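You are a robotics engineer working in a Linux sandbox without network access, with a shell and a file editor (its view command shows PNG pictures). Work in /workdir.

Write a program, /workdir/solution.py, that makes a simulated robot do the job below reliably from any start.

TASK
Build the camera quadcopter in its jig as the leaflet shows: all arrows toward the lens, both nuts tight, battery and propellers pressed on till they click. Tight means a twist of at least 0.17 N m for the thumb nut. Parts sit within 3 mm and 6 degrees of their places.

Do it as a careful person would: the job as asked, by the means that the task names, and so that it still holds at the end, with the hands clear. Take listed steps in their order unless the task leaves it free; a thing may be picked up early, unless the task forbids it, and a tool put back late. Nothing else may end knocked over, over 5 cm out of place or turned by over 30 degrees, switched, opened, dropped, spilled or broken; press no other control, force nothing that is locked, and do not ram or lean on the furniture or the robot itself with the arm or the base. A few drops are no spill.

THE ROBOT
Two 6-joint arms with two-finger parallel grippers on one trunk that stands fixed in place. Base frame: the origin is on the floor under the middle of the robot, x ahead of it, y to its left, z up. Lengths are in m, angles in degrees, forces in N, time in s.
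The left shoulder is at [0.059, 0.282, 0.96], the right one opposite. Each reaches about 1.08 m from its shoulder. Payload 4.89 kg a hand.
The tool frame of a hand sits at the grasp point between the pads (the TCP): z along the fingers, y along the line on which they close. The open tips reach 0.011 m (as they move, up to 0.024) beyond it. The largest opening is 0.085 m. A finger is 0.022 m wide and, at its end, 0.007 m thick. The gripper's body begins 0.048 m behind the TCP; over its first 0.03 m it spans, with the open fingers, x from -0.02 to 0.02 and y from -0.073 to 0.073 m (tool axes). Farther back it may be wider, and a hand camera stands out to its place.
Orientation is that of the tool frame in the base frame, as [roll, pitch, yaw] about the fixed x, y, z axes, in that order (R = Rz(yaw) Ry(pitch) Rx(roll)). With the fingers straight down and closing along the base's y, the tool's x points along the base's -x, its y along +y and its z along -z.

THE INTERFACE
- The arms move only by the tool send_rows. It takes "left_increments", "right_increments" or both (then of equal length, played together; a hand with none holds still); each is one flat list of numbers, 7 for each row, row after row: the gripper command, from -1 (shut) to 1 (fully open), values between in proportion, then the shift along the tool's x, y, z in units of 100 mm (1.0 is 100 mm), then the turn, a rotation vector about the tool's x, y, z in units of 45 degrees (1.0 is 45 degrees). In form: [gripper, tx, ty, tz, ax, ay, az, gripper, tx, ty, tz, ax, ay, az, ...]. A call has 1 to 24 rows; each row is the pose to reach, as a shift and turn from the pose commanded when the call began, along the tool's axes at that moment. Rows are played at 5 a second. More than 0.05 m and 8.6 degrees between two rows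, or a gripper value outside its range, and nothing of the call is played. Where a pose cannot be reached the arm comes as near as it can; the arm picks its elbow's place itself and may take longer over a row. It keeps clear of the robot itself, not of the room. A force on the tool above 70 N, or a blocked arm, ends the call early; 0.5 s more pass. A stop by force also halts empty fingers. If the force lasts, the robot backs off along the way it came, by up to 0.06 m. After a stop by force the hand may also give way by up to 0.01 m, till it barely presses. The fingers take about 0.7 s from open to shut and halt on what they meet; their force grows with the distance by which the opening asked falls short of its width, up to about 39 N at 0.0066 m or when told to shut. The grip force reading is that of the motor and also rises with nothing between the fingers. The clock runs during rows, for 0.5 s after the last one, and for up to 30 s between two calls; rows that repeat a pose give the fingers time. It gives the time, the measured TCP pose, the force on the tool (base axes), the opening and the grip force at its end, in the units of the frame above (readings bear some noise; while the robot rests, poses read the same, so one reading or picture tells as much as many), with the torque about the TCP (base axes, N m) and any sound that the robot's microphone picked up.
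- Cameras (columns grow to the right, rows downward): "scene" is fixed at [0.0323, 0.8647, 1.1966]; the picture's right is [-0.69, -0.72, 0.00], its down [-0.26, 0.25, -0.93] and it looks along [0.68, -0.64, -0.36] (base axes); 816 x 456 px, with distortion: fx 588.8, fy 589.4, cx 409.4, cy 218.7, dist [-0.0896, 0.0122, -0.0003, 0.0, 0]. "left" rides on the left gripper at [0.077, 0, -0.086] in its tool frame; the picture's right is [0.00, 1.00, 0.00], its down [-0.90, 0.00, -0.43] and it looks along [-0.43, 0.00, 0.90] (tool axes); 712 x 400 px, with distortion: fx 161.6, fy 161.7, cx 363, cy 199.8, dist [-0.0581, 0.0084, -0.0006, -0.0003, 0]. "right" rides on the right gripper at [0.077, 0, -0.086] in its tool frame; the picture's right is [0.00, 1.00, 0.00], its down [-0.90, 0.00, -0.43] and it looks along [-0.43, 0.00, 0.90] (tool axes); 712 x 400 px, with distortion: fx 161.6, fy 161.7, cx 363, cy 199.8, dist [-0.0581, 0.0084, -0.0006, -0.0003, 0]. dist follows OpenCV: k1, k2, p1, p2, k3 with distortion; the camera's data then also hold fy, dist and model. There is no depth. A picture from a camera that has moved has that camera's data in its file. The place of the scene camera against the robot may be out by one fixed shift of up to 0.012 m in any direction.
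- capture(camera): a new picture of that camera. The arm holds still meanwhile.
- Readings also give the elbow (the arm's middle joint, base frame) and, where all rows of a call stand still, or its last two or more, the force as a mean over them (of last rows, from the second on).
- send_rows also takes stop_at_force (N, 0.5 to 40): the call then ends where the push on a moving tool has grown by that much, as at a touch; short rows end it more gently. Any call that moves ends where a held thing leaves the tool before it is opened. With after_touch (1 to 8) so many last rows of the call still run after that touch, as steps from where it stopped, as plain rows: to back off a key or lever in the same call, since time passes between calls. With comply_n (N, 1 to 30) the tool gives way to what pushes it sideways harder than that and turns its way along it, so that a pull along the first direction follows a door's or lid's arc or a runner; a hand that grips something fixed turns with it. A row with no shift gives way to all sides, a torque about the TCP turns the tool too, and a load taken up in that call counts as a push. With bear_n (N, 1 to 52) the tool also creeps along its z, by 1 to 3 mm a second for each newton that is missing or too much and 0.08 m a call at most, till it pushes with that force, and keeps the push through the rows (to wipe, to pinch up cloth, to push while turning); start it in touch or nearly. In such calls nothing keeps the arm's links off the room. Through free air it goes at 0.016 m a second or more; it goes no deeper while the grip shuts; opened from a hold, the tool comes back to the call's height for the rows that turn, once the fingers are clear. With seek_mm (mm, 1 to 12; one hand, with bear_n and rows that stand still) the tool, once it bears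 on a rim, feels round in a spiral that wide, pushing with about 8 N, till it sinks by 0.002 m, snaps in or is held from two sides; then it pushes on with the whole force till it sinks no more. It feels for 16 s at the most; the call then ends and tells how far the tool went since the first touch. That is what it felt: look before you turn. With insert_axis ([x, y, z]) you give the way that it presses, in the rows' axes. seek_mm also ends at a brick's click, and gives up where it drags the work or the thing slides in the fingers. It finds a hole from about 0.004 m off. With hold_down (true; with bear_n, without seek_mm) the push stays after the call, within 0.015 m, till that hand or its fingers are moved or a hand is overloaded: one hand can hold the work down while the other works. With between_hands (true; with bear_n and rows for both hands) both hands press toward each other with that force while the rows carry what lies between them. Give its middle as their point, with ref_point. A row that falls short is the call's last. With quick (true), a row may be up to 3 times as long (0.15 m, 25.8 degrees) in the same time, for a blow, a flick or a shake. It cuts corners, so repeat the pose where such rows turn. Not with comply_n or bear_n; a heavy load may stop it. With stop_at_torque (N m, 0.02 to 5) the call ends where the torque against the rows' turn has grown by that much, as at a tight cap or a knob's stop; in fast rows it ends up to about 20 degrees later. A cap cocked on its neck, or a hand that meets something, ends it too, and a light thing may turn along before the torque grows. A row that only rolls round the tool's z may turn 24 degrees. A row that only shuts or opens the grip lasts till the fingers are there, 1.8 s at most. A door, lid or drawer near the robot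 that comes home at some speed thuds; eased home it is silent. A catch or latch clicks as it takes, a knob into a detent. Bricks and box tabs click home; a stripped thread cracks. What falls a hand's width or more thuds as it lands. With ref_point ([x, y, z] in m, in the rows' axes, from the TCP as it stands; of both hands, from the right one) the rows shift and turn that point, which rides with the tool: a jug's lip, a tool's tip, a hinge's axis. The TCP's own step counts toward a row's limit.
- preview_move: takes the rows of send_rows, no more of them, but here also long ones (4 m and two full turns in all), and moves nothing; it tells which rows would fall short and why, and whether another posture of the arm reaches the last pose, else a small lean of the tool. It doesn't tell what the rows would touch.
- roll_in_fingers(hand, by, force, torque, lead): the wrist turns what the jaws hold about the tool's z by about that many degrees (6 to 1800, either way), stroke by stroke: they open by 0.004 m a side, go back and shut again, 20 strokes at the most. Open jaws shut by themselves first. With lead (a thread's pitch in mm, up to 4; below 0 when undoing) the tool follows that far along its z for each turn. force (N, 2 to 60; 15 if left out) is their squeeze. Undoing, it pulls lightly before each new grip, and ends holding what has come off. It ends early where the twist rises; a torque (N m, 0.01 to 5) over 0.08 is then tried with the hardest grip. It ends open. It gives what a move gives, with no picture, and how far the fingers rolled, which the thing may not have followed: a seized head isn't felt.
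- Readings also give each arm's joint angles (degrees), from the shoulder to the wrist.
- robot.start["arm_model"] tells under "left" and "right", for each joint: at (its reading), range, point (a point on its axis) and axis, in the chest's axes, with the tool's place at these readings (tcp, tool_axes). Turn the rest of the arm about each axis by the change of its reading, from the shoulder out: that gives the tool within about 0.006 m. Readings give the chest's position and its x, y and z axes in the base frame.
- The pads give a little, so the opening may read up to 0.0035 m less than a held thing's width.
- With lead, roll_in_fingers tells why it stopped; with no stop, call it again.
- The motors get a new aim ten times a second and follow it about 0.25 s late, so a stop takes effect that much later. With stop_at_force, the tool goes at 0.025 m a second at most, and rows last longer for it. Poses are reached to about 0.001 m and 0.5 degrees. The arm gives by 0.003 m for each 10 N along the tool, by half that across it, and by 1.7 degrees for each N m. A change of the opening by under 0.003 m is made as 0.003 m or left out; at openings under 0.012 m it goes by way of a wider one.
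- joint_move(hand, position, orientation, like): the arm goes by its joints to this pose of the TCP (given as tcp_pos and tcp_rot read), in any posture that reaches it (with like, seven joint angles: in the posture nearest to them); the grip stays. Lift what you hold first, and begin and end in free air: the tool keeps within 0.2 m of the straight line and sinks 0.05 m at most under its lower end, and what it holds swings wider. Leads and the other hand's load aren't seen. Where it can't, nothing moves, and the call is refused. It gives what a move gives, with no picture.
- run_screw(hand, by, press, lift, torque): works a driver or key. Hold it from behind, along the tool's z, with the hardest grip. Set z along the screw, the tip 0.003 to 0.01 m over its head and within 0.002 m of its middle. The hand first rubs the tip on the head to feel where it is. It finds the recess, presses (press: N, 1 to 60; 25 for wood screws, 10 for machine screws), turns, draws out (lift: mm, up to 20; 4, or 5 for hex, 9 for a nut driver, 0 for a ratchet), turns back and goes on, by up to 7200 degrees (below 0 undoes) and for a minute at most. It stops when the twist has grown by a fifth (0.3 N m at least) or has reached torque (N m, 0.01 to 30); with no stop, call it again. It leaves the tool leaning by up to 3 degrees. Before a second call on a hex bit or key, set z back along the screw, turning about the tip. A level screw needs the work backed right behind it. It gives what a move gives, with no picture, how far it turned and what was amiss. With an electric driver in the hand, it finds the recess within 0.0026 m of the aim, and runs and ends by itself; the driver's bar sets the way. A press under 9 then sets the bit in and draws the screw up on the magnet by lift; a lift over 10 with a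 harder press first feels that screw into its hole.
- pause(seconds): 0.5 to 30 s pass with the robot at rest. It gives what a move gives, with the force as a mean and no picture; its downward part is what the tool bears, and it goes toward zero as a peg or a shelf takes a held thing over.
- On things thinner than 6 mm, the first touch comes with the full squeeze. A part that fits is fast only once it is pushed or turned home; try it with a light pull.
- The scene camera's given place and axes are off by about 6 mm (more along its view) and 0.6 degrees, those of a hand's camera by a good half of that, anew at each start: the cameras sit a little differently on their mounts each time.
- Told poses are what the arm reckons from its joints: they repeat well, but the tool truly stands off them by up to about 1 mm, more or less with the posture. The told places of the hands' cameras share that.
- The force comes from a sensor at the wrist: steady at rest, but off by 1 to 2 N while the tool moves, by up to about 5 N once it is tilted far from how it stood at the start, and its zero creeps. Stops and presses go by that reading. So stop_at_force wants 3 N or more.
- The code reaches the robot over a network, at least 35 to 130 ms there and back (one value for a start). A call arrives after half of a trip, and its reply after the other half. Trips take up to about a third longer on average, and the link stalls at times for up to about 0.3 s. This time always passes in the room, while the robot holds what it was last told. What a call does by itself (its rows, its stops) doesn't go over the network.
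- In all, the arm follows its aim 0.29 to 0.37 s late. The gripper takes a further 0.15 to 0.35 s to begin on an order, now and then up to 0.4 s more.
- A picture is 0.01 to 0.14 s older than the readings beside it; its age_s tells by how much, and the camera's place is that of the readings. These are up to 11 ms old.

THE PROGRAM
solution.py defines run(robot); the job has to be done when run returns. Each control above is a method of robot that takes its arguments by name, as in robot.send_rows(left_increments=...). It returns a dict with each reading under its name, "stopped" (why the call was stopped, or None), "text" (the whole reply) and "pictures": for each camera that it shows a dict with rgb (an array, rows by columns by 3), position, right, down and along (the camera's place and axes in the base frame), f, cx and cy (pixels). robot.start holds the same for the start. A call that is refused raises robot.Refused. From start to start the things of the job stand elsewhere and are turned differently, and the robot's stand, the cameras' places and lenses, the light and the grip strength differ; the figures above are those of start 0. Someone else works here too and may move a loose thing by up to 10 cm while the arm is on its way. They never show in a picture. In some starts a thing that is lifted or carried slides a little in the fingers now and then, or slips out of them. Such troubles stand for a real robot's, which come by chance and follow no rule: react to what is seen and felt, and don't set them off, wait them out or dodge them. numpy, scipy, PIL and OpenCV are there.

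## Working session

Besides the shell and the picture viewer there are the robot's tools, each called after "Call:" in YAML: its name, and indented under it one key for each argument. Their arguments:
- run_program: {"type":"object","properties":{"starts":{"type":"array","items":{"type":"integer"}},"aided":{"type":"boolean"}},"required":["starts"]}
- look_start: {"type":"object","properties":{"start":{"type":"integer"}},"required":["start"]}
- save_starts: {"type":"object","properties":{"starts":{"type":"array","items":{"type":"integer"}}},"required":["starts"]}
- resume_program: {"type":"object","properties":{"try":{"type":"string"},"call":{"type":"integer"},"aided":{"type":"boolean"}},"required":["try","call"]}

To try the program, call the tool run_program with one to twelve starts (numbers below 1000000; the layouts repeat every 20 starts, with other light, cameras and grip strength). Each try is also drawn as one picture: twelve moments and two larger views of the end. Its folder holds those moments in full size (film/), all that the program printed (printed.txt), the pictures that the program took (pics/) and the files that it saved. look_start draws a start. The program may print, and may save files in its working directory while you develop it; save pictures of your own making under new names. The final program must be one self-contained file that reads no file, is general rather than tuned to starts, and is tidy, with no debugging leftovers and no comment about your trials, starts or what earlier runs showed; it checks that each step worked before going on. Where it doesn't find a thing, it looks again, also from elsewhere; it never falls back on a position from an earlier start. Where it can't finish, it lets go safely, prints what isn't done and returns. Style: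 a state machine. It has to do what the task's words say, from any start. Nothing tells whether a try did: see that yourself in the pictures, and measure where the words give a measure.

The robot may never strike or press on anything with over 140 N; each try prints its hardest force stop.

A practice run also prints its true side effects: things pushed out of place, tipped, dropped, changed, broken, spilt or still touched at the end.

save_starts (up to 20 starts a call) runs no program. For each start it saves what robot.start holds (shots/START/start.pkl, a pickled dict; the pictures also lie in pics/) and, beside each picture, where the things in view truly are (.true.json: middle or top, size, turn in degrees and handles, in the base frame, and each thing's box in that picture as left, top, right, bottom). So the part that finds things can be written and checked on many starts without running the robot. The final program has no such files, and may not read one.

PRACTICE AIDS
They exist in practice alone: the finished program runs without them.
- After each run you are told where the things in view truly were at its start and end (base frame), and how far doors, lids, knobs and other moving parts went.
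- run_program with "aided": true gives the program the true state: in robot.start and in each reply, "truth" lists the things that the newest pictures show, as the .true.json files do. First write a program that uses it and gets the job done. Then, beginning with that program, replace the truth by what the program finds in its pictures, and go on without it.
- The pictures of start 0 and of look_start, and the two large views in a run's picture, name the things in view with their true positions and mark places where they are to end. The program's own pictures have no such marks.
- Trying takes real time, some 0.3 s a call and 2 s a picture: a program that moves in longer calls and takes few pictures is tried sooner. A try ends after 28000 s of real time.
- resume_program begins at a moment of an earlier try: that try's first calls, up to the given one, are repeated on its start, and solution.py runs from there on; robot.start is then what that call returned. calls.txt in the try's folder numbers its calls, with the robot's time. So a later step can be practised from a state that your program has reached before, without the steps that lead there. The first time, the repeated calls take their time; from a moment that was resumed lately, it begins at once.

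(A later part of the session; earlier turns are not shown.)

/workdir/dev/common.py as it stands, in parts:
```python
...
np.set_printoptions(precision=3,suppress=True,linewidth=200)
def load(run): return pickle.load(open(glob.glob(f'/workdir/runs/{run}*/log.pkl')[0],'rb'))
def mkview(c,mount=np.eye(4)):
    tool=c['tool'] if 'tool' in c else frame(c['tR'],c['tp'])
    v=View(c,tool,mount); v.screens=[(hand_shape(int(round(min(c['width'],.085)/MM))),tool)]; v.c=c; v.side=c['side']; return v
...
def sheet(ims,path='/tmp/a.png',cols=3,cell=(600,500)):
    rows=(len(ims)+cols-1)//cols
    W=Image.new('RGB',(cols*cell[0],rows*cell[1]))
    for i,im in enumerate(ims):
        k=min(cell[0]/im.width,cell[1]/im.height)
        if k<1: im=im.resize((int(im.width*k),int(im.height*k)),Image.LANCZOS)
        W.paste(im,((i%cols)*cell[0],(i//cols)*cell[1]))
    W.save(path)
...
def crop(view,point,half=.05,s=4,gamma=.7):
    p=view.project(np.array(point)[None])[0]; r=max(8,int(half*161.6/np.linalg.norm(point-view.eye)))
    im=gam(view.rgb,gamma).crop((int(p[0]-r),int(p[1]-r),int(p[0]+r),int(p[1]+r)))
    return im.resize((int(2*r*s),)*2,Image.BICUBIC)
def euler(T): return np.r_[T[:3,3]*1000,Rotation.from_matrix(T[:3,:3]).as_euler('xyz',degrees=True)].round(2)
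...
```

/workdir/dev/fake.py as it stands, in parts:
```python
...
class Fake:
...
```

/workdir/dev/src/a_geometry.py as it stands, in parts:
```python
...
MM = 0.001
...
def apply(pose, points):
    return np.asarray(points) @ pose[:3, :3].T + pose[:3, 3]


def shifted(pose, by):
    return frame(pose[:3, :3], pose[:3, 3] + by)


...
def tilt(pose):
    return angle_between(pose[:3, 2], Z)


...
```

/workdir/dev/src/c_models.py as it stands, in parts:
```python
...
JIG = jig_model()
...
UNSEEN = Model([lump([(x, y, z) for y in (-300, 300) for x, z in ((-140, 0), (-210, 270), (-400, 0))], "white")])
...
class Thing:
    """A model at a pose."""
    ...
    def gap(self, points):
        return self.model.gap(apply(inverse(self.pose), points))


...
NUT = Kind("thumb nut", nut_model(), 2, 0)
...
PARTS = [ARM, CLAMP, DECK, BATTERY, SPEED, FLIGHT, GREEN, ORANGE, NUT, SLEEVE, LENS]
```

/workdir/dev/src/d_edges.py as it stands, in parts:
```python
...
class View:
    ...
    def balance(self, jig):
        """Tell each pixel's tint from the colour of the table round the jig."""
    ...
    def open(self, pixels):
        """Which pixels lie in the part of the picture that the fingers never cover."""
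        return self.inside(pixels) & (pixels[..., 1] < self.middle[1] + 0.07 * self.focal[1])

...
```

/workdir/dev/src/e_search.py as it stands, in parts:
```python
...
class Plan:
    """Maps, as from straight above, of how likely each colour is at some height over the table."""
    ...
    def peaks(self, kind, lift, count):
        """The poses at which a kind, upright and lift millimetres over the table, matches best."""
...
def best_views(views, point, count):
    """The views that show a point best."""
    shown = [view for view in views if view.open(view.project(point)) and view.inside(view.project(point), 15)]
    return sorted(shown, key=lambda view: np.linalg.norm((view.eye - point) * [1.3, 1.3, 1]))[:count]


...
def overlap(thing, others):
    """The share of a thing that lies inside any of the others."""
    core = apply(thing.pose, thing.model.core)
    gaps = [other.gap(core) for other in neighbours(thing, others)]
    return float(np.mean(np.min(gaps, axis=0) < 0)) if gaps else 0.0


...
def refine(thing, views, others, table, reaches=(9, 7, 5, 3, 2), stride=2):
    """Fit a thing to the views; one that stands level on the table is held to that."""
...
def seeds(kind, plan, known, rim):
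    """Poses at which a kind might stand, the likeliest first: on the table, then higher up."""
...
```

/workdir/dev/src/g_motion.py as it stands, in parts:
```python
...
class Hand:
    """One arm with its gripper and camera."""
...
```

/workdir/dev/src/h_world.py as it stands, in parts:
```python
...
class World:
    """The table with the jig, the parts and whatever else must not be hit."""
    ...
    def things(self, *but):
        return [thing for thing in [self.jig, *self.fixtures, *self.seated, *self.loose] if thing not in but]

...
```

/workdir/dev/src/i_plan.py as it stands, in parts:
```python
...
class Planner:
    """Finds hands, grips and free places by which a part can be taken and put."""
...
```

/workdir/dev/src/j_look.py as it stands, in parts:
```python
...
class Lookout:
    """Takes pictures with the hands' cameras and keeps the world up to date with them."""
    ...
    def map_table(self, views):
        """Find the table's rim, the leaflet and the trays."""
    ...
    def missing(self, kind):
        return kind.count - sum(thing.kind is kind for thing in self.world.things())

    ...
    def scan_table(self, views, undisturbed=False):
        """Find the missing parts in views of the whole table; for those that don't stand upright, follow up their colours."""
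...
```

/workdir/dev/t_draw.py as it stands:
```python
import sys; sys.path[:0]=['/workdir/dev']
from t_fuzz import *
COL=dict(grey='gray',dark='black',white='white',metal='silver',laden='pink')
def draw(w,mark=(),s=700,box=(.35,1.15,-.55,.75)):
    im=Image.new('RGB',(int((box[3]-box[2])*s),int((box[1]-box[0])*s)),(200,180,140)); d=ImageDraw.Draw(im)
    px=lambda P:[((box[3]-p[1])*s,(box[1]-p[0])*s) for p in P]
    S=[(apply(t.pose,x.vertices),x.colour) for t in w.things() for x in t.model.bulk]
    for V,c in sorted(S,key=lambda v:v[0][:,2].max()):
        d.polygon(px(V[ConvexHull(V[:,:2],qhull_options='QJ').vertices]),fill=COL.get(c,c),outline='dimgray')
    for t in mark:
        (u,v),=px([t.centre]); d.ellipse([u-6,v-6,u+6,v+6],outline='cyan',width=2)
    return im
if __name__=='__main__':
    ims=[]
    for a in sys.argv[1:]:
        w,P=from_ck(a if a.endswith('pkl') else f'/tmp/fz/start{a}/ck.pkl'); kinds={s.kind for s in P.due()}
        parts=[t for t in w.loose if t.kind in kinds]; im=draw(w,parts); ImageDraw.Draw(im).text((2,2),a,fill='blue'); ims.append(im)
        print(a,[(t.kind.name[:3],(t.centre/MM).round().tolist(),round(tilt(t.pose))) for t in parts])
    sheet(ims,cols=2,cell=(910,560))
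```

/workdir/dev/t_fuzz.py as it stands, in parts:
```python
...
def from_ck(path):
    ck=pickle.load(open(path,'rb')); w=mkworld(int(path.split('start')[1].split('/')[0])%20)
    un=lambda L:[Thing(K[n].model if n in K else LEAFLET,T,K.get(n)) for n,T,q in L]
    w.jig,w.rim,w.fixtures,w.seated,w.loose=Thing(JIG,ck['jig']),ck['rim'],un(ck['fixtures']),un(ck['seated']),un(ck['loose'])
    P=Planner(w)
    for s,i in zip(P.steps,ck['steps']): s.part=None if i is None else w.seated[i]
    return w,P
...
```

```bash
cd /workdir; cat dev/detect.py | head -50; sed -n 110,254p dev/src/d_edges.py
```

```text
import sys; sys.path[:0]=['/workdir/dev']
from common import *
from f_jig import *
cv2.setNumThreads(1)
OFF={ARM:0,GREEN:0,ORANGE:0}
from j_look import *
from fake import Fake
def detect(s):
    V,J=survey(f'00{7 if s<52 else 6}_start{s}'); [v.balance(J) for v in V]
    w=World([Hand(Fake(s%20,[]),x) for x in('left','right')]); L=Lookout(w,Planner(w)); w.jig=Thing(JIG,J); w.fixtures=[Thing(UNSEEN,J)]
    def lr(hand,spot):
        print('  look_round',(spot*1000).round(),[k.name for k in PARTS if L.missing(k)],flush=True); L.find_parts(best_views(V,spot,5),np.r_[spot[:2],w.table],.12)
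    L.look_round=lr; L.map_table(V); L.scan_table(V,True)
    return V,w.things()
if __name__=='__main__':
  for s in map(int,sys.argv[1:]):
    t=time.time(); V,known=detect(s); TR=truth(s); txt=f'{s} {time.time()-t:.0f}s'
    for k in TRAYS+PARTS:
        mine=[t for t in known if t.kind is k]; txt+=' '+k.name[:3]+':'+'MISSING'*(k.count-len(mine))
        for t in mine:
            tt=[u for u in TR if u['name'].endswith(k.name)]; txt+=f'{t.quality*100:.0f}'*(t.quality<.55)+'?'*t.doubtful
            if tt:
                u=min(tt,key=lambda u:np.linalg.norm(u['centre']-t.centre)); e=np.linalg.norm(u['centre']-t.centre)*1000
                tilt=angle_between(t.pose[:3,2],Z); dy=(heading(t.pose)-u['yaw']-OFF.get(k,-90)+(k.period or 1)/2)%(k.period or 1)-(k.period or 1)/2
                if (e>2.5 or abs(tilt-u['tilt'])>4 or (abs(dy)>3 and k not in TRAYS)) and (e<30 or len(tt)==k.count): txt+=f'(e{e:.0f} y{dy:.0f} t{tilt:.0f}/{u["tilt"]})'
            txt+=','
    print(txt,flush=True)
    pickle.dump([(t.kind.name if t.kind else None,t.pose,t.quality) for t in known],open(f'/workdir/dev/found/{s%20}.pkl','wb'))
    def inside(self, pixels, margin=0):
        return ((pixels >= margin) & (pixels <= self.size - 1 - margin)).all(-1)

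    def hidden(self, points, screens=()):
        """Which points lie behind the hand itself or behind one of the (model, pose) screens."""
        offsets = points - self.eye
        distance = np.linalg.norm(offsets, axis=1)
        rays = offsets / distance[:, None]
        covered = np.zeros(len(points), bool)
        for model, pose in [*self.screens, *screens]:
            to_centre = apply(pose, model.centre) - self.eye
            rows = np.flatnonzero(to_centre @ to_centre - (rays @ to_centre) ** 2 < model.radius ** 2)
            if len(rows):
                depth = model.cast(apply(inverse(pose), self.eye), rays[rows] @ pose[:3, :3])[0]
                covered[rows] |= depth < distance[rows] - 0.7 * MM
        return covered


def sample(image, pixels):
    """Bilinear samples of an image at an array (rows by columns by 2) of pixels."""
    return cv2.remap(image, pixels.astype(np.float32), None, cv2.INTER_LINEAR, borderMode=cv2.BORDER_REPLICATE)


class Outline:
    """The edges that a model at a pose should show in a view, as points with a way across each."""

    def __init__(self, view, model, pose, screens=(), stride=1):
        eye = apply(inverse(pose), view.eye)
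        rows, owner = model.edges(eye)
        facing = ((rows[:, 6:].reshape(-1, 2, 3) * (eye - rows[:, None, :3])).sum(2) > 0).sum(1)
        shown = (facing == 1) | ((facing == 2) & model.two_tone[owner]) | ~rows[:, 6:].any(1)
        self.index = np.flatnonzero(shown)[::stride]
        points, tangent, wall, cap = rows[self.index].reshape(-1, 4, 3).transpose(1, 0, 2)
        owner = owner[self.index]
        across = unit(np.cross(points - eye, tangent))
        across *= np.where((across * (wall + cap)).sum(1) < 0, -1, 1)[:, None]
        shares = (across * wall).sum(1), (across * cap).sum(1)
        rounding = np.array([s.bevel for s in model.solids])[owner] * (shares[0] + shares[1] - 1)
        points = points - across * np.where((shares[0] > 0) & (shares[1] > 0), rounding, 0)[:, None]

        pixels = view.project(apply(pose, points))
        along = view.project(apply(pose, points + tangent * MM * 0.1)) - pixels
        normal = unit(along[:, ::-1] * [1, -1])
        gain = ((view.project(apply(pose, points + across * MM * 0.1)) - pixels) * normal).sum(1) / (MM * 0.1)
        normal *= np.sign(gain)[:, None]
        gain = np.maximum(np.abs(gain), 1.0)

        probes = points + across * (np.array([-2.2, -0.9, 0.9, 2.2])[:, None] / gain)[..., None]
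        depth, which, face = (a.reshape(4, -1) for a in model.cast(eye, unit(probes - eye).reshape(-1, 3)))
        colour = model.colours(which, face)
        flip = (which[1] != owner) | ((which[2] == owner) & (face[2] != 0))
        depth, which, face, colour = (np.where(flip, a[::-1], a) for a in (depth, which, face, colour))
        sign = np.where(flip, -1.0, 1.0)[:, None]
        distance = np.linalg.norm(points - eye, axis=1)
        keep = ((which[1] == owner) & (colour[1] != colour[2]) & np.isin(colour[1], list(FADES))
                & ((depth[2] > distance - 4 / gain) | (which[2] == owner)) & view.inside(pixels, 4))
        keep[keep] &= ~view.hidden(apply(pose, probes[0][keep]), screens)
        keep[keep] &= ~view.hidden(apply(pose, probes[3][keep]), screens)
        lone = ((colour[0] == colour[1]) & (face[0] == face[1]) & (colour[3] == colour[2]) & (face[3] == face[2]))

        self.view, self.index = view, self.index[keep]
        self.points, self.pixels = apply(pose, points[keep]), pixels[keep]
        self.normal = (normal * sign)[keep]
        self.slope = (across * sign * gain[:, None])[keep] @ pose[:3, :3].T
        self.colour, self.beyond = colour[1][keep], colour[2][keep]
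        self.trust = (np.where(lone, 1.0, 0.3) * np.minimum(1, np.linalg.norm(along, axis=1) * 10))[keep]
        self.offset = self.weight = np.zeros(len(self.points))

    def measure(self, reach):
        """Find each edge in the picture within reach pixels: sets offset (pixels) and weight."""
        if not len(self.points):
            return self
        steps = np.arange(-np.ceil(reach) - 2, np.ceil(reach) + 2.1, 0.5)
        spots = self.pixels[:, None] + self.normal[:, None] * steps[:, None]
        sideways = self.normal[:, None, ::-1] * [0.8, -0.8]
        profile = sum(sample(self.view.smooth, spots + k * sideways) for k in (-1, 0, 1)) / 3
        drop = profile[:, :-2] - profile[:, 2:]
        wide = profile[:, :-6] - profile[:, 6:]
        drop, steps = drop[:, 2:-2], steps[3:-3]
        fade = unit([FADES[c] for c in self.colour])
        polarity = np.clip(np.einsum("nkc,nc->nk", unit(wide), fade) * 4 + 0.3, 0, 1)
        strength = np.linalg.norm(drop, axis=2)
        peaks = np.zeros(strength.shape, bool)
        peaks[:, 1:-1] = (strength[:, 1:-1] >= strength[:, :-2]) & (strength[:, 1:-1] >= strength[:, 2:])
        likeness = self.likeness(spots[:, :-6], spots[:, 6:])
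        merit = np.sqrt(strength) * (0.25 + likeness) * polarity * peaks * np.exp(-0.5 * (steps / reach) ** 2)
        rows, best = np.arange(len(merit)), np.clip(merit.argmax(1), 1, len(steps) - 2)
        before, at, after = (strength[rows, best + k] for k in (-1, 0, 1))
        self.offset = steps[best] + 0.25 * np.clip((after - before) / np.maximum(2 * at - before - after, 1e-6), -1, 1)
        clarity = np.clip((at - 2.5) / 9, 0, 1) * polarity[rows, best] * (merit[rows, best] > 0)
        self.weight = self.trust * clarity * np.minimum(1, 0.4 + 1.5 * likeness[rows, best])
        return self

    def likeness(self, inner, outer):
        """How much more the inner pixels have each edge's colour than the outer ones."""
        likeness = np.full(inner.shape[:-1], 0.5)
        for colour in set(self.colour) if self.view.tints is not None else ():
            rows = self.colour == colour
            inside, outside = (CHANCES[colour][self.view.tint_at(pixels[rows])] for pixels in (inner, outer))
            likeness[rows] = inside * (1 - outside)
        return likeness

    def jacobian(self, about):
        return np.c_[self.slope, np.cross(self.points - about, self.slope)]


def robust_step(jacobian, offset, weight, scale, stiffness, pull):
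    """The step that best explains the offsets, outliers aside, against a prior."""
    step = np.zeros(jacobian.shape[1])
    for widen in (3, 2, 1.4, 1, 1):
        kept = weight / (1 + ((offset - jacobian @ step) / (scale * widen)) ** 2) ** 2
        information = (jacobian.T * kept) @ jacobian + stiffness
        step = np.linalg.solve(information, jacobian.T @ (kept * offset) + stiffness @ pull)
    return step


def fit(model, pose, views, reaches, spread, screens=(), stride=1):
    """The pose at which the model's edges lie on those in the views, and the outlines last measured.

    spread holds how far the pose may stray from the one given, in metres and in degrees (each one figure, or three).
    """
    stiffness = np.diag(0.1 / np.r_[np.ones(3) * spread[0], np.radians(np.ones(3) * spread[1])] ** 2)
    prior, middle = pose, frame(origin=model.centre)
    for reach in reaches:
        outlines = [Outline(view, model, pose, screens, stride).measure(reach) for view in views]
        about = apply(pose, model.centre)
        jacobian = np.vstack([o.jacobian(about) for o in outlines])
        offset, weight = np.concatenate([o.offset for o in outlines]), np.concatenate([o.weight for o in outlines])
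        step = robust_step(jacobian, offset, weight * INDEPENDENT / max(INDEPENDENT, weight.sum()),
                           max(0.35, reach / 4), stiffness, difference(prior @ middle, pose @ middle))
        pose = nudged(pose @ middle, step) @ inverse(middle)
        for outline in outlines:
            outline.offset = outline.offset - outline.jacobian(about) @ step
    return pose, outlines


def support(outlines, within=0.7):
    """The share of the expected edges that the pictures show where they should be."""
    met = sum((np.minimum(o.weight * 2, o.trust) * np.exp(-(o.offset / within) ** 2)).sum() for o in outlines)
    return met / (sum(o.trust.sum() for o in outlines) + 5)
RECORD, TAG, LOG = [], [], []  # DEV
def note(*words): LOG.append(" ".join(str(np.round(w, 2)) if isinstance(w, (float, np.ndarray, np.floating)) else str(w) for w in words))  # DEV
def show(views, model, pose, screens=()): SHOWN.extend((view.number, list(TAG), (o := Outline(view, model, pose, screens).measure(2)).pixels, o.normal, o.offset, o.weight) for view in views)  # DEV
SHOWN, CALLS = [], [0]  # DEV
def mmdeg(step): return np.r_[step[:3] / MM, np.degrees(step[3:])]  # DEV
```

```bash
cd /workdir; cat dev/src/e_tumble.py dev/src/f_jig.py; sed -n 60,85p dev/src/a_geometry.py; grep -n "^==\|SETBACK\|^calib\|^felt\|^touch\|^found" runs/020_start137/log.txt | head -40 | cut -c1-200
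```

```text
from e_search import *  # DEV


# ---------------------------------------------------------------- finding a part that may lie any way up

QUARTER_TURNS = Rotation.create_group("O").as_matrix()


class Surprise:
    """How much better each colour explains the pixels of a view than the known things do."""

    def __init__(self, view, colours, known, box):
        pixels = view.project(np.array(list(itertools.product(*np.linspace(*box, 5).T))))
        self.view, self.low = view, np.clip(pixels.min(0), 0, view.size - 2).astype(int)
        high = np.clip(pixels.max(0), self.low + 2, view.size).astype(int)
        grid = np.stack(np.meshgrid(*map(np.arange, self.low, high)), -1)
        self.rays, self.shape, tints = view.rays(grid), grid.shape[:2], view.tint_at(grid)
        self.depth = (view.eye[2] - box[0][2]) / np.maximum(-self.rays[:, 2], 1e-3)
        expected = np.full(len(self.rays), "table", "U6")
        for model, pose in view.screens + [(thing.model, thing.pose) for thing in known]:
            rows, self.depth[rows], expected[rows] = self.cover(model, pose)
        near = {colour: ndimage.maximum_filter((expected == colour).reshape(self.shape), 7 if colour == "hand" else 3)
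                for colour in set(expected)}
        self.depth[near.pop("hand", np.zeros(self.shape, bool)).ravel()] = 0
        explained = np.max([CHANCES[colour][tints] * patch for colour, patch in near.items()] + [0 * tints], axis=0)
        self.gains = {colour: (CHANCES[colour][tints] - explained).ravel().astype(np.float32) for colour in colours}

    def cover(self, model, pose):
        """The pixels at which a model would stand in front of all that is known, with its depth and colour there."""
        to_centre = apply(pose, model.centre) - self.view.eye
        rows = np.flatnonzero(to_centre @ to_centre - (self.rays @ to_centre) ** 2 < model.radius ** 2)
        depth, which, face = model.cast(apply(inverse(pose), self.view.eye), self.rays[rows] @ pose[:3, :3])
        front = depth < self.depth[rows]
        return rows[front], depth[front], model.colours(which, face)[front]

    def credit(self, model, pose):
        """The area that a model at a pose explains better than it was, less that which it explains worse."""
        rows, depth, colours = self.cover(model, pose)
        areas = (depth * (self.rays[rows] @ self.view.pose[:3, 2]) ** 1.5) ** 2 / self.view.focal.prod()
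        return sum(areas[colours == colour] @ gains[rows[colours == colour]] for colour, gains in self.gains.items())

    def seen(self, points):
        """Those of the points that no known thing hides, and their pixels."""
        pixels = np.rint(self.view.project(points) - self.low).astype(int)
        rows = np.flatnonzero(((pixels >= 0) & (pixels < self.shape[::-1])).all(1))
        cells = pixels[rows, 1] * self.shape[1] + pixels[rows, 0]
        clear = np.linalg.norm(points[rows] - self.view.eye, axis=1) < self.depth[cells] + MM
        return rows[clear], cells[clear]


class Rummage:
    """A search through all poses of one kind within a box over the table."""

    STEP = 2.5 * MM

    def __init__(self, kind, views, known, centre, half, rim):
        self.kind, self.views, self.known, self.table = kind, views, known, centre[2]
        self.chance, patches = np.random.default_rng(0), kind.model.patches
        self.points = np.vstack(list(patches.values())) - kind.model.centre
        self.layers = np.repeat(np.arange(len(patches)), [len(points) for points in patches.values()])
        grid = plan_grid(centre, half, self.STEP).transpose(1, 0, 2)[:, :, None] + np.outer(np.arange(-1, 48), Z) * self.STEP
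        self.low, voxels = grid[0, 0, 0], grid.reshape(-1, 3)
        box = np.r_[self.low[:2], self.table], grid[-1, -1, -1]
        self.surprises = {view: Surprise(view, patches, known, box) for view in views}
        total, weights = np.zeros((len(patches), len(voxels)), np.float32), np.full(len(voxels), 1e-6, np.float32)
        for view, surprise in self.surprises.items():
            drop, aside = view.eye[2] - self.table, np.linalg.norm(grid[:, :, 0, :2] - view.eye[:2], axis=2)
            near = np.flatnonzero(np.broadcast_to((aside < 1.4 * drop)[..., None], grid.shape[:3]))
            weight = (1 + (aside.ravel()[near // grid.shape[2]] / drop) ** 2) ** -2
            rows, cells = surprise.seen(voxels[near])
            total[:, near[rows]] += weight[rows] * [gains[cells] for gains in surprise.gains.values()]
            weights[near] += 0.4 * weight
            weights[near[rows]] += 0.6 * weight[rows]
        self.volume = (total / (weights + 0.3)).reshape(-1, *grid.shape[:3])
        self.volume[:, inset(rim, grid[:, :, 0]) < 0] = -1
        self.volume[:, [0, -1]] = self.volume[:, :, [0, -1]] = self.volume[..., [0, -1]] = -0.5

    def match(self, volume, rotations, centres):
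        places = self.points @ rotations.transpose(0, 2, 1) + (centres - self.low)[:, None]
        cells = np.moveaxis((places / self.STEP + 0.5).astype(np.int32), -1, 0)
        return volume.ravel()[np.ravel_multi_index((self.layers, *cells), volume.shape, mode="clip")].mean(1)

    def climb(self, volume, rotations, centres, strides, keep=None, freedom=1):
        """Let poses wander uphill by random strides. Gives the best of them, in order."""
        matches = self.match(volume, rotations, centres)
        levers = np.sqrt(np.sum(self.points ** 2) / len(self.points) - np.mean(self.points ** 2, axis=0))
        for stride in strides:
            steps = self.chance.normal(size=(2, len(centres), 3)) * stride * self.chance.uniform(0.1, 1, (2, len(centres), 1))
            tried = rotations @ Rotation.from_rotvec(freedom * steps[0] / levers).as_matrix(), centres + steps[1]
            better = (tried_matches := self.match(volume, *tried)) > matches
            rotations[better], centres[better], matches[better] = tried[0][better], tried[1][better], tried_matches[better]
        best = np.argsort(-matches)[:keep]
        return rotations[best], centres[best]

    def distinct(self, rotations, centres, count):
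        """The first few poses that differ from one another."""
        ahead = rotations[:, :, 0] * bool(self.kind.period)
        ahead = ahead if self.kind.period == 360 else (ahead[:, :, None] * ahead[:, None]).reshape(-1, 9)
        traits, chosen = np.c_[centres / 0.012, rotations[:, :, 2] / 0.6, ahead / 0.6], []
        for i, trait in enumerate(traits):
            if len(chosen) < count and np.all(np.linalg.norm(traits[chosen] - trait, axis=1) > 1):
                chosen.append(i)
        return rotations[chosen], centres[chosen]

    def swarm(self, count, freedom):
        """The best of many poses that are thrown at the clues and may turn about the axes that freedom picks."""
        clues = np.argpartition(-self.volume.ravel(), 3000)[:3000]
        odds = self.volume.ravel()[clues].astype(float).clip(0.01) ** 3
        layers, *cells = np.unravel_index(self.chance.choice(clues, count, p=odds / odds.sum()), self.volume.shape)
        anchors = (self.chance.random((count, len(self.layers))) * (layers[:, None] == self.layers)).argmax(1)
        rotations = Rotation.from_rotvec(self.chance.normal(0, 9, (count, 3)) * freedom).as_matrix()
        centres = self.low + np.transpose(cells) * self.STEP - np.einsum("nij,nj->ni", rotations, self.points[anchors])
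        size, blurred = 0.3 * self.kind.model.radius, ndimage.gaussian_filter(self.volume, (0, 1.2, 1.2, 1.2))
        for rounds, stride, keep in ((8, size, count // 4), (20, size / 2, count // 12), (50, 2 * MM, None)):
            rotations, centres = self.climb(blurred, rotations, centres, [stride] * rounds, keep, freedom)
        return self.distinct(rotations, centres, 8)

    def poses(self):
        """The poses that fit the colours best: upright ones, and free ones that are tried on all their sides."""
        rotations, centres = self.swarm(12000, 1)
        axis = np.eye(3)[np.abs(rotations[0, 2]).argmax()]
        level = align(rotations[0] @ axis * np.sign(rotations[0, 2] @ axis), Z) @ rotations[0] @ QUARTER_TURNS
        groups = [self.swarm(3000, Z), self.climb(self.volume, level, np.tile(centres[0], (len(level), 1)), []),
                  self.climb(self.volume, (rotations[:, None] @ QUARTER_TURNS).reshape(-1, 3, 3),
                             np.repeat(centres, len(level), 0), np.geomspace(3 * MM, MM, 120))]
        return [frame(rotation, centre - rotation @ self.kind.model.centre)
                for group in groups for rotation, centre in zip(*self.distinct(*group, 14))]

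    def weigh(self, thing, views):
        """The colours and the edges that a thing accounts for, and how far it is from resting on anything."""
        outlines = [Outline(view, thing.model, thing.pose, screens_near(thing, self.known)).measure(1.5) for view in views]
        gap = min([thing.skin[:, 2].min() - self.table] + [other.gap(thing.skin).min() for other in neighbours(thing, self.known)])
        return (np.mean([self.surprises[view].credit(thing.model, thing.pose) for view in views]),
                (support(outlines) - 0.3) * sum(outline.trust.sum() for outline in outlines) / len(views), abs(gap))

    def best(self, hints):
        """The likeliest thing, at one of the hinted poses or any other, if there is a likely one."""
        things, weights = [], []
        for pose in [*hints, *self.poses()]:
            views = best_views(self.views, apply(pose, self.kind.model.centre), 5)
            thing = views and refine(Thing(self.kind.model, pose, self.kind), views, self.known, self.table, (6, 4, 3, 2, 1.5))
            if thing and thing.quality > DOUBTFUL and overlap(thing, self.known) < 0.15:
                things.append(thing)
                weights.append(self.weigh(thing, views))
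        self.tried = []  # DEV
        if not things:
            return None
        colours, edges, gaps = np.transpose(weights)
        merits = (2 * colours / max(colours.max(), 0.15 * self.kind.model.radius ** 2) + 0.7 * edges / max(edges.max(), 1) - 0.07 * np.minimum(gaps / MM, 5)
                  + [0.08 * (tilt(thing.pose) < 30) for thing in things])
        self.tried = sorted(zip(merits, weights, things), key=lambda t: -t[0])  # DEV
        note("rummage", self.kind.name, [(round(float(m), 2), round(t.quality, 2), round(c[0] * 1e6), round(tilt(t.pose))) for m, c, t in self.tried[:4]])  # DEV
        best = merits.argmax()
        return things[best] if colours[best] > 0 or things[best].quality > PLAUSIBLE else None
from c_models import *  # DEV
from e_tumble import *  # DEV


# ---------------------------------------------------------------- finding the jig, and the cameras' true mounts

def find_jig(views):
    """The pose of the jig, by the pattern of its dark base plate and light pads, and how well it matches."""
    step = 4 * MM
    patch = plan_grid(np.zeros(3), 0.13, step)
    best = (-1, None)
    templates = []
    for yaw in range(0, 360, 6):
        x, y = (patch @ turn(Z, yaw))[..., :2].transpose(2, 0, 1) / MM
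        pads = np.hypot(abs(x) - 77.8, abs(y) - 77.8)
        plate = np.maximum(abs(x - 12) - 68, abs(y) - 28)
        layers = [(pads < 13, (pads > 15) & (pads < 22)), ((plate > 3) & (plate < 20), plate < -1)]
        templates.append((yaw, sum(light / light.sum() - dark / dark.sum() for light, dark in layers).astype(np.float32)))
    middle = np.mean([view.eye for view in views], axis=0)
    for drop in np.arange(0.2, 0.45, 0.02):
        grid = plan_grid(middle + (0.15, 0, -drop), 0.36, step)
        shade = np.mean([sample(np.log(view.smooth.sum(2) + 20), view.project(grid)) for view in views], axis=0)
        shade = np.clip(shade - cv2.GaussianBlur(shade, (0, 0), 12), -0.5, 0.4)
        for yaw, template in templates:
            _, match, _, (column, row) = cv2.minMaxLoc(cv2.matchTemplate(shade, template, cv2.TM_CCORR))
            if match > best[0]:
                spot = grid[row + len(patch) // 2, column + len(patch) // 2]
                best = match, frame(turn(Z, yaw), spot - 18 * MM * Z)
    pose, outlines = fit(JIG, best[1], views, (5, 4, 3, 2), (0.02, (0.01, 0.01, 10)))
    return pose, support(outlines, 2.5)


def calibrate(views, pose, mount, height_spread):
    """The jig's pose and the camera's mount that together explain views from several sides, and how well."""
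    prior = pose
    stiffness = np.diag(0.1 / np.r_[0.01, 0.01, height_spread, np.radians([0.1, 0.1, 5]), np.array([2.2, 2.2, 3.5]) * MM, np.radians([0.22] * 3)] ** 2)
    for reach in (8, 6, 4, 3, 2, 1.5):
        outlines = []
        for view in views:
            view.remount(mount)
            outlines.append(Outline(view, JIG, pose).measure(reach))
        jacobian = np.vstack([np.c_[o.jacobian(pose[:3, 3]),
                                    -o.jacobian(o.view.eye) @ np.kron(np.eye(2), o.view.pose[:3, :3])] for o in outlines])
        weight = np.concatenate([o.weight * INDEPENDENT / max(INDEPENDENT, o.weight.sum()) for o in outlines])
        step = robust_step(jacobian, np.concatenate([o.offset for o in outlines]), weight, max(0.35, reach / 4), stiffness,
                           np.r_[difference(prior, pose), difference(np.eye(4), mount)])
        pose, mount = nudged(pose, step[:6]), mount @ nudged(np.eye(4), step[6:])
    for view in views:
        view.remount(mount)
    return pose, mount, support(outlines)


def find_leaflet(views, jig):
    """The pose of the leaflet that stands behind the jig, by the white line of its foot."""
    plan = Plan(views, apply(jig, (-0.25, 0, 0)), (0.15, 0.5), 5 * MM)
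    patch = plan_grid(np.zeros(3), (0.14, 0.24), plan.step)
    best = (-1, None)
    for yaw in range(-30, 31, 2):
        rotation = turn(Z, heading(jig) + yaw)
        x, y = np.moveaxis(patch @ rotation, -1, 0)[:2]
        foot = (abs(x + 0.01) < 0.01) & (abs(y) < 0.208)
        beside = (abs(x) < 0.02) & (abs(y) < 0.235) & ~foot
        match = cv2.filter2D(plan.layer("white", 0), -1, (foot / foot.sum() - beside / beside.sum()).astype(np.float32),
                             borderType=cv2.BORDER_CONSTANT)
        if match.max() > best[0]:
            best = match.max(), frame(rotation, plan.grid.reshape(-1, 3)[match.argmax()])
    return best[1], best[0]
    """The step that nudges start into pose."""
    return np.r_[pose[:3, 3] - start[:3, 3], rotvec(pose[:3, :3] @ start[:3, :3].T)]


def angle_between(a, b):
    return float(np.degrees(np.arccos(np.clip(unit(a) @ unit(b), -1, 1))))


def align(a, b):
    """The smallest rotation that takes direction a to direction b."""
    axis = np.cross(unit(a), unit(b))
    if np.linalg.norm(axis) < 1e-9:
        axis = np.cross(a, X if abs(unit(a)[0]) < 0.9 else Y)
    return turn(axis, angle_between(a, b))


def heading(pose):
    return float(np.degrees(np.arctan2(pose[1, 0], pose[0, 0])))


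def tilt(pose):
    return angle_between(pose[:3, 2], Z)


def wrap(degrees):
    return (degrees + 180) % 360 - 180
1:== survey t=0 call=0 cpu=1
2:calibrated left [629.93  99.78 739.99] [ 0.19  2.23  1.93 -0.14  0.15  0.18] 0.61
6:touch left [ 0.57 -0.08 -0.45] [ 0.2 -0.5  0.6] 22.0
7:felt left [629.96  99.79 739.54] [ 0.2   1.96  2.32 -0.14  0.15  0.18] 0.6
12:calibrated right [630.1  100.04 739.55] [ 0.08  1.23 -4.95  0.03 -0.23 -0.16] 0.64
14:touch right [-0.3   0.26 -0.41] [0.1 0.3 0.6] 21.7
15:felt right [630.15 100.05 739.13] [ 0.06  1.01 -4.59  0.04 -0.23 -0.15] 0.64
16:SETBACK there is no clear way for the right hand
17:== recover t=154 call=90 cpu=72
18:== survey t=154 call=90 cpu=72
21:calibrated left [630.1   99.86 740.41] [ 0.1   2.55  1.72 -0.11  0.18  0.13] 0.61
23:touch left [ 0.2  -0.16 -0.87] [ 0.6 -0.1  0.8] 22.0
24:felt left [630.15  99.87 739.54] [ 0.09  2.01  2.45 -0.14  0.19  0.12] 0.6
27:calibrated right [629.89  99.72 739.78] [-0.15  1.09 -4.93  0.03 -0.2  -0.05] 0.64
29:touch right [-0.08 -0.49  0.08] [0.1 0.4 0.4] 21.7
30:felt right [629.88  99.72 739.84] [-0.15  1.11 -4.99  0.03 -0.2  -0.05] 0.64
31:SETBACK there is no clear way for the left hand
32:== recover t=328 call=176 cpu=86
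33:== survey t=328 call=176 cpu=86
38:calibrated left [630.2   99.77 739.92] [ 0.1   2.21  2.08 -0.15  0.18  0.15] 0.6
40:touch left [ 0.4   0.53 -0.37] [ 0.5 -0.2  1.3] 22.0
41:felt left [630.23  99.76 739.54] [ 0.09  2.02  2.4  -0.15  0.19  0.14] 0.6
44:calibrated right [630.23 100.05 739.11] [ 0.06  1.17 -4.87  0.05 -0.24 -0.17] 0.65
46:touch right [-0.45  0.09  0.03] [ 0.7  0.1 -0.1] 21.7
47:felt right [630.22 100.05 739.13] [ 0.06  1.15 -4.89  0.04 -0.24 -0.17] 0.65
48:SETBACK there is no clear way for the left hand
49:== recover t=488 call=264 cpu=97
50:== survey t=488 call=264 cpu=97
53:calibrated left [630.2   99.81 740.38] [ 0.47  2.49  1.75 -0.15  0.12  0.15] 0.6
55:touch left [ 0.4   0.29 -0.74] [0.7 0.1 1.4] 22.0
56:felt left [630.25  99.81 739.64] [ 0.52  2.01  2.37 -0.17  0.12  0.13] 0.59
61:calibrated right [630.1   99.54 740.26] [ 0.12  1.47 -5.1   0.04 -0.26 -0.17] 0.65
63:touch right [-0.39 -0.03 -0.31] [0.9 0.  0.4] 21.7
64:felt right [630.12  99.54 739.94] [ 0.13  1.26 -4.82  0.03 -0.26 -0.16] 0.65
65:found [('mot', 0.75), ('mot', 0.68), ('mot', 0.63), ('mot', 0.62), ('cla', 0.77), ('top', 0.68), ('bat', 0.56), ('spe', 0.62), ('fli', 0.73), ('gre', 0.8), ('gre', 0.68), ('ora', 0.8), ('ora', 0.74
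66:== choose t=620 call=340 cpu=101
69:== inspect t=620 call=340 cpu=101
74:== choose t=637 call=349 cpu=102
76:== take t=637 call=349 cpu=102
80:== set_down t=646 call=354 cpu=102
```

```bash
cd /workdir; sed -n '15,17p;30,32p;47,49p;64,66p' runs/020_start137/log.txt | cut -c1-420; cat > /tmp/a.py <<'EOF'
import sys; sys.path[:0]=['/workdir/dev']
from common import *
R=load('020_start137')
for i,c in enumerate(R[:150]):
    if i in range(30,42) or i in range(68,78): print(i,c['side'],c['tag'][0],euler(c['tool']))
EOF
python /tmp/a.py; sed -n 84,92p runs/020_start137/calls.txt | cut -c1-200
```

```text
felt right [630.15 100.05 739.13] [ 0.06  1.01 -4.59  0.04 -0.23 -0.15] 0.64
SETBACK there is no clear way for the right hand
== recover t=154 call=90 cpu=72
felt right [629.88  99.72 739.84] [-0.15  1.11 -4.99  0.03 -0.2  -0.05] 0.64
SETBACK there is no clear way for the left hand
== recover t=328 call=176 cpu=86
felt right [630.22 100.05 739.13] [ 0.06  1.15 -4.89  0.04 -0.24 -0.17] 0.65
SETBACK there is no clear way for the left hand
== recover t=488 call=264 cpu=97
felt right [630.12  99.54 739.94] [ 0.13  1.26 -4.82  0.03 -0.26 -0.16] 0.65
found [('mot', 0.75), ('mot', 0.68), ('mot', 0.63), ('mot', 0.62), ('cla', 0.77), ('top', 0.68), ('bat', 0.56), ('spe', 0.62), ('fli', 0.73), ('gre', 0.8), ('gre', 0.68), ('ora', 0.8), ('ora', 0.74), ('thu', 0.67), ('spa', 0.76), ('spa', 0.74), ('fli', 0.59), ('thu', 0.83)]
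== choose t=620 call=340 cpu=101
30 right survey [ 810.42   56.44  853.72 -179.9    -0.1   -95.9 ]
31 right survey [809.82  63.24 853.22 180.    -0.1  -65.5 ]
32 right survey [1010.52 -132.36  927.32  156.2   -11.2    86.8 ]
33 right survey [ 943.92 -160.36  860.02  173.3     4.6   144.2 ]
34 right survey [782.22 121.24 853.52 180.     0.1  -31.5 ]
35 right survey [ 813.52  132.04  899.72 -173.2    -3.5   -31.2 ]
36 right survey [ 650.32 -189.56 1020.32  179.8    12.2   179.8 ]
37 left survey [ 649.7  190.1 1020.  -180.    12.1 -179.9]
38 left survey [ 620.5   74.9  904.5 -179.7   -0.1   70.7]
39 left survey [ 591.4  121.4  895.4 -179.7   25.2  150.7]
40 left survey [661.4  81.9 874.8 179.8   0.1 150.5]
41 left survey [ 627.    97.6  897.  -180.    14.9 -139. ]
68 right survey [1007.47 -133.86  926.5   156.5   -11.     86.9 ]
69 right survey [ 898.67 -191.96  853.6   179.9    -0.3   114.  ]
70 left survey [ 819.2  170.6  903.5 -179.9    0.2   73. ]
71 left survey [ 650.   190.  1020.6  179.9   12.3 -179.9]
72 right survey [ 650.47 -190.76 1020.1  -179.8    11.9   179.7 ]
73 left survey [ 620.8   74.1  905.5 -179.8    0.    70.5]
74 left survey [ 592.1  120.5  896.5 -179.8   25.1  150.9]
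75 left survey [662.2  81.  875.2 179.9   0.2 150.3]
76 left survey [ 627.5   97.2  899.   179.9   15.1 -139.1]
77 left survey [613.9 143.1 866.4 179.8   0.1 -69.3]
84 135.7 s send_rows
85 136.3 s capture
86 147.6 s send_rows
87 150.2 s send_rows
88 150.8 s capture
89 153.6 s send_rows
90 154.1 s capture
91 161.5 s send_rows
92 163.1 s send_rows
```

```bash
cd /workdir; cat > /tmp/a.py <<'EOF'
import sys; sys.path[:0]=['/workdir/dev']
from t_draw import *
w,P=from_ck('runs/020_start137/ck340.pkl')
nuts=[t for t in w.loose if t.kind is NUT]
for t in nuts: print(t.centre/MM,tilt(t.pose))
R=load('020_start137'); V=[mkview(c,c['mount']) for c in R[:30]]
ims=[draw(w,nuts)]+[crop(v,nuts[-1].centre,.06,5) for v in best_views(V,nuts[-1].centre,3)]+[gam(R[i]['rgb']) for i in (30,32)]
sheet(ims,cols=3,cell=(620,420))
EOF
python /tmp/a.py; grep -n "rummage\|examined" runs/020_start137/log.txt | head -5 | cut -c1-200
```

```text
[ 663.797 -366.301  746.541] 1.3845881787227385e-05
[662.923  32.336 752.343] 4.3553873489164925
```

View /tmp/a.png

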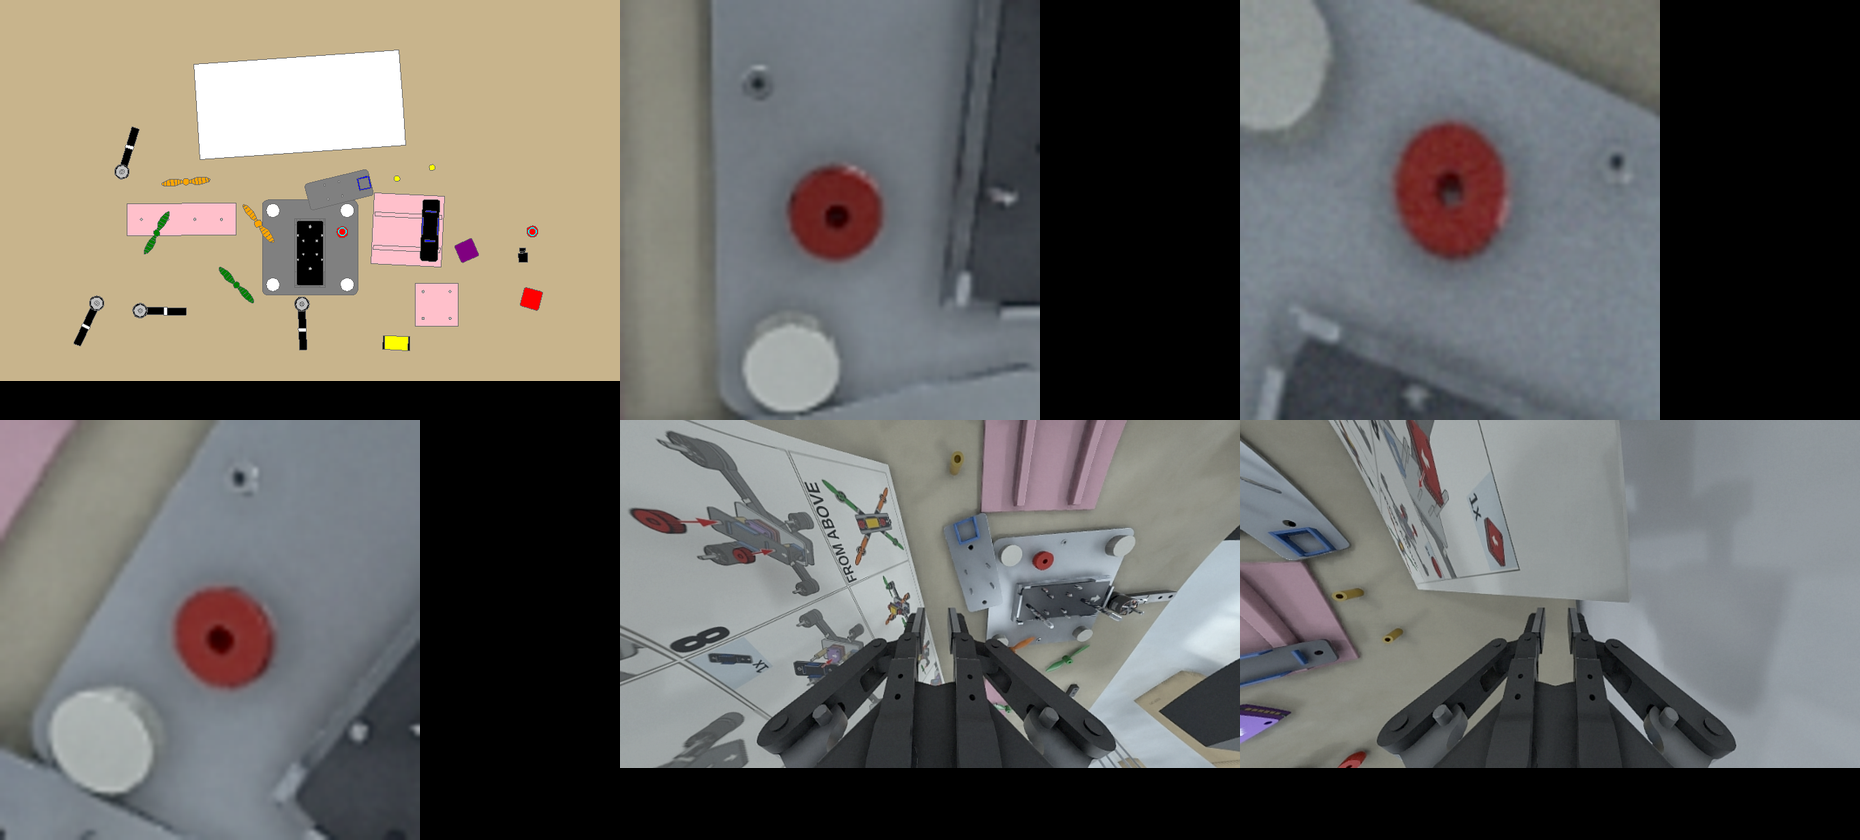

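```bash
cd /workdir; cat > dev/t_survey.py <<'EOF'
"""replay the survey of a run: t_survey.py RUN [n pictures]"""
import sys,resource; sys.path[:0]=['/workdir/dev']
from common import *
from j_look import *
from fake import Fake
cv2.setNumThreads(1)
def replay(run,n=None,verbose=True):
    d=glob.glob(f'/workdir/runs/{run}*/')[0]; R=pickle.load(open(d+'log.pkl','rb'))
    ck=pickle.load(open(min(glob.glob(d+'ck*.pkl'),key=lambda f:int(f.split('ck')[-1][:-4])),'rb')); J=ck['jig']
    R=[c for c in R[2:n or 30] if c['tag'][0]=='survey']; V=[]
    for c in R:
        mount,bias,_=ck['hands'][c['side']=='right']; c['tool']=shifted(c['tool'],bias); v=mkview(c,mount).balance(J); v.c=v.rgb=None; V.append(v)
    del R
    w=World([Hand(Fake(0,[]),x) for x in('left','right')]); L=Lookout(w,Planner(w)); w.jig=Thing(JIG,J); w.fixtures=[Thing(UNSEEN,J)]
    def lr(hand,spot): print('  look_round',(spot*1000).round(),[k.name for k in PARTS if L.missing(k)],flush=True)
    L.look_round=lr; L.map_table(V); L.scan_table(V,True)
    return V,w,ck
if __name__=='__main__':
    for run in sys.argv[1:]:
        t=time.time(); V,w,ck=replay(run)
        err=[min([np.linalg.norm(apply(T,t.model.centre)-t.centre) for n,T,q in ck['loose'] if n==t.kind.name]) for t in w.loose]
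        print(run,len(V),len(w.loose),'maxerr %.1f'%(max(err)/MM),'minq %.2f'%min(t.quality for t in w.loose),'%.0fs'%(time.time()-t),flush=True); del V,w
EOF
cat > /tmp/a.py <<'EOF'
import sys; sys.path[:0]=['/workdir/dev']
from t_survey import *
V,w,ck=replay('020_start137')
plan=Plan(V,apply(w.jig.pose,(-.03,0,0)),(.27,.6)); known=w.things()
known=[t for t in known if t.kind is not NUT]
for lift in (0,7,14):
    poses=plan.peaks(NUT,lift,60); C=np.array([apply(p,NUT.model.centre) for p in poses]); g=np.min([o.gap(C) for o in known],0)
    print(lift,[(c[:2]/MM).round().astype(int).tolist()+[round(x/MM)] for c,x in zip(C[:12],g)])
for seed in seeds(NUT,plan,known,w.rim):
    c=apply(seed,NUT.model.centre)
    if np.linalg.norm(c[:2]-(.663,.032))<.02:
        t=refine(Thing(NUT.model,seed,NUT),best_views(V,c,5),known,plan.level); print(c/MM,t.centre/MM,t.quality,tilt(t.pose),overlap(t,known))
EOF
python /tmp/a.py
```

```text
  look_round [900. -40. 740.] ['thumb nut']
  look_round [930.  57. 740.] ['thumb nut']
  look_round [863. 165. 740.] ['thumb nut']
  look_round [830. 280. 740.] ['thumb nut']
  look_round [630. 100. 740.] ['thumb nut']
0 [[663, 32, 1], [663, -365, 32], [508, -370, -2], [513, -353, -2], [533, -375, -2], [535, -360, -2], [690, 205, 3]]
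7 [[663, 32, 8], [663, -365, 32], [505, -368, 5], [510, -353, 5], [533, -358, 5], [530, -375, 5], [863, -33, -14], [895, -33, -14], [895, -43, -14]]
14 [[660, -365, 30], [660, 35, 15], [508, -353, 12], [503, -365, 12], [528, -355, 12], [523, -373, 12], [858, -30, -9], [858, -38, -9]]
[662.748  32.328 753.641] [662.847  32.533 750.937] 0.8187656693896798 2.925780908077908 0.5
[660.248  34.828 760.641] [662.814  32.552 751.029] 0.8183281413128063 2.6969592946480376 0.5
```

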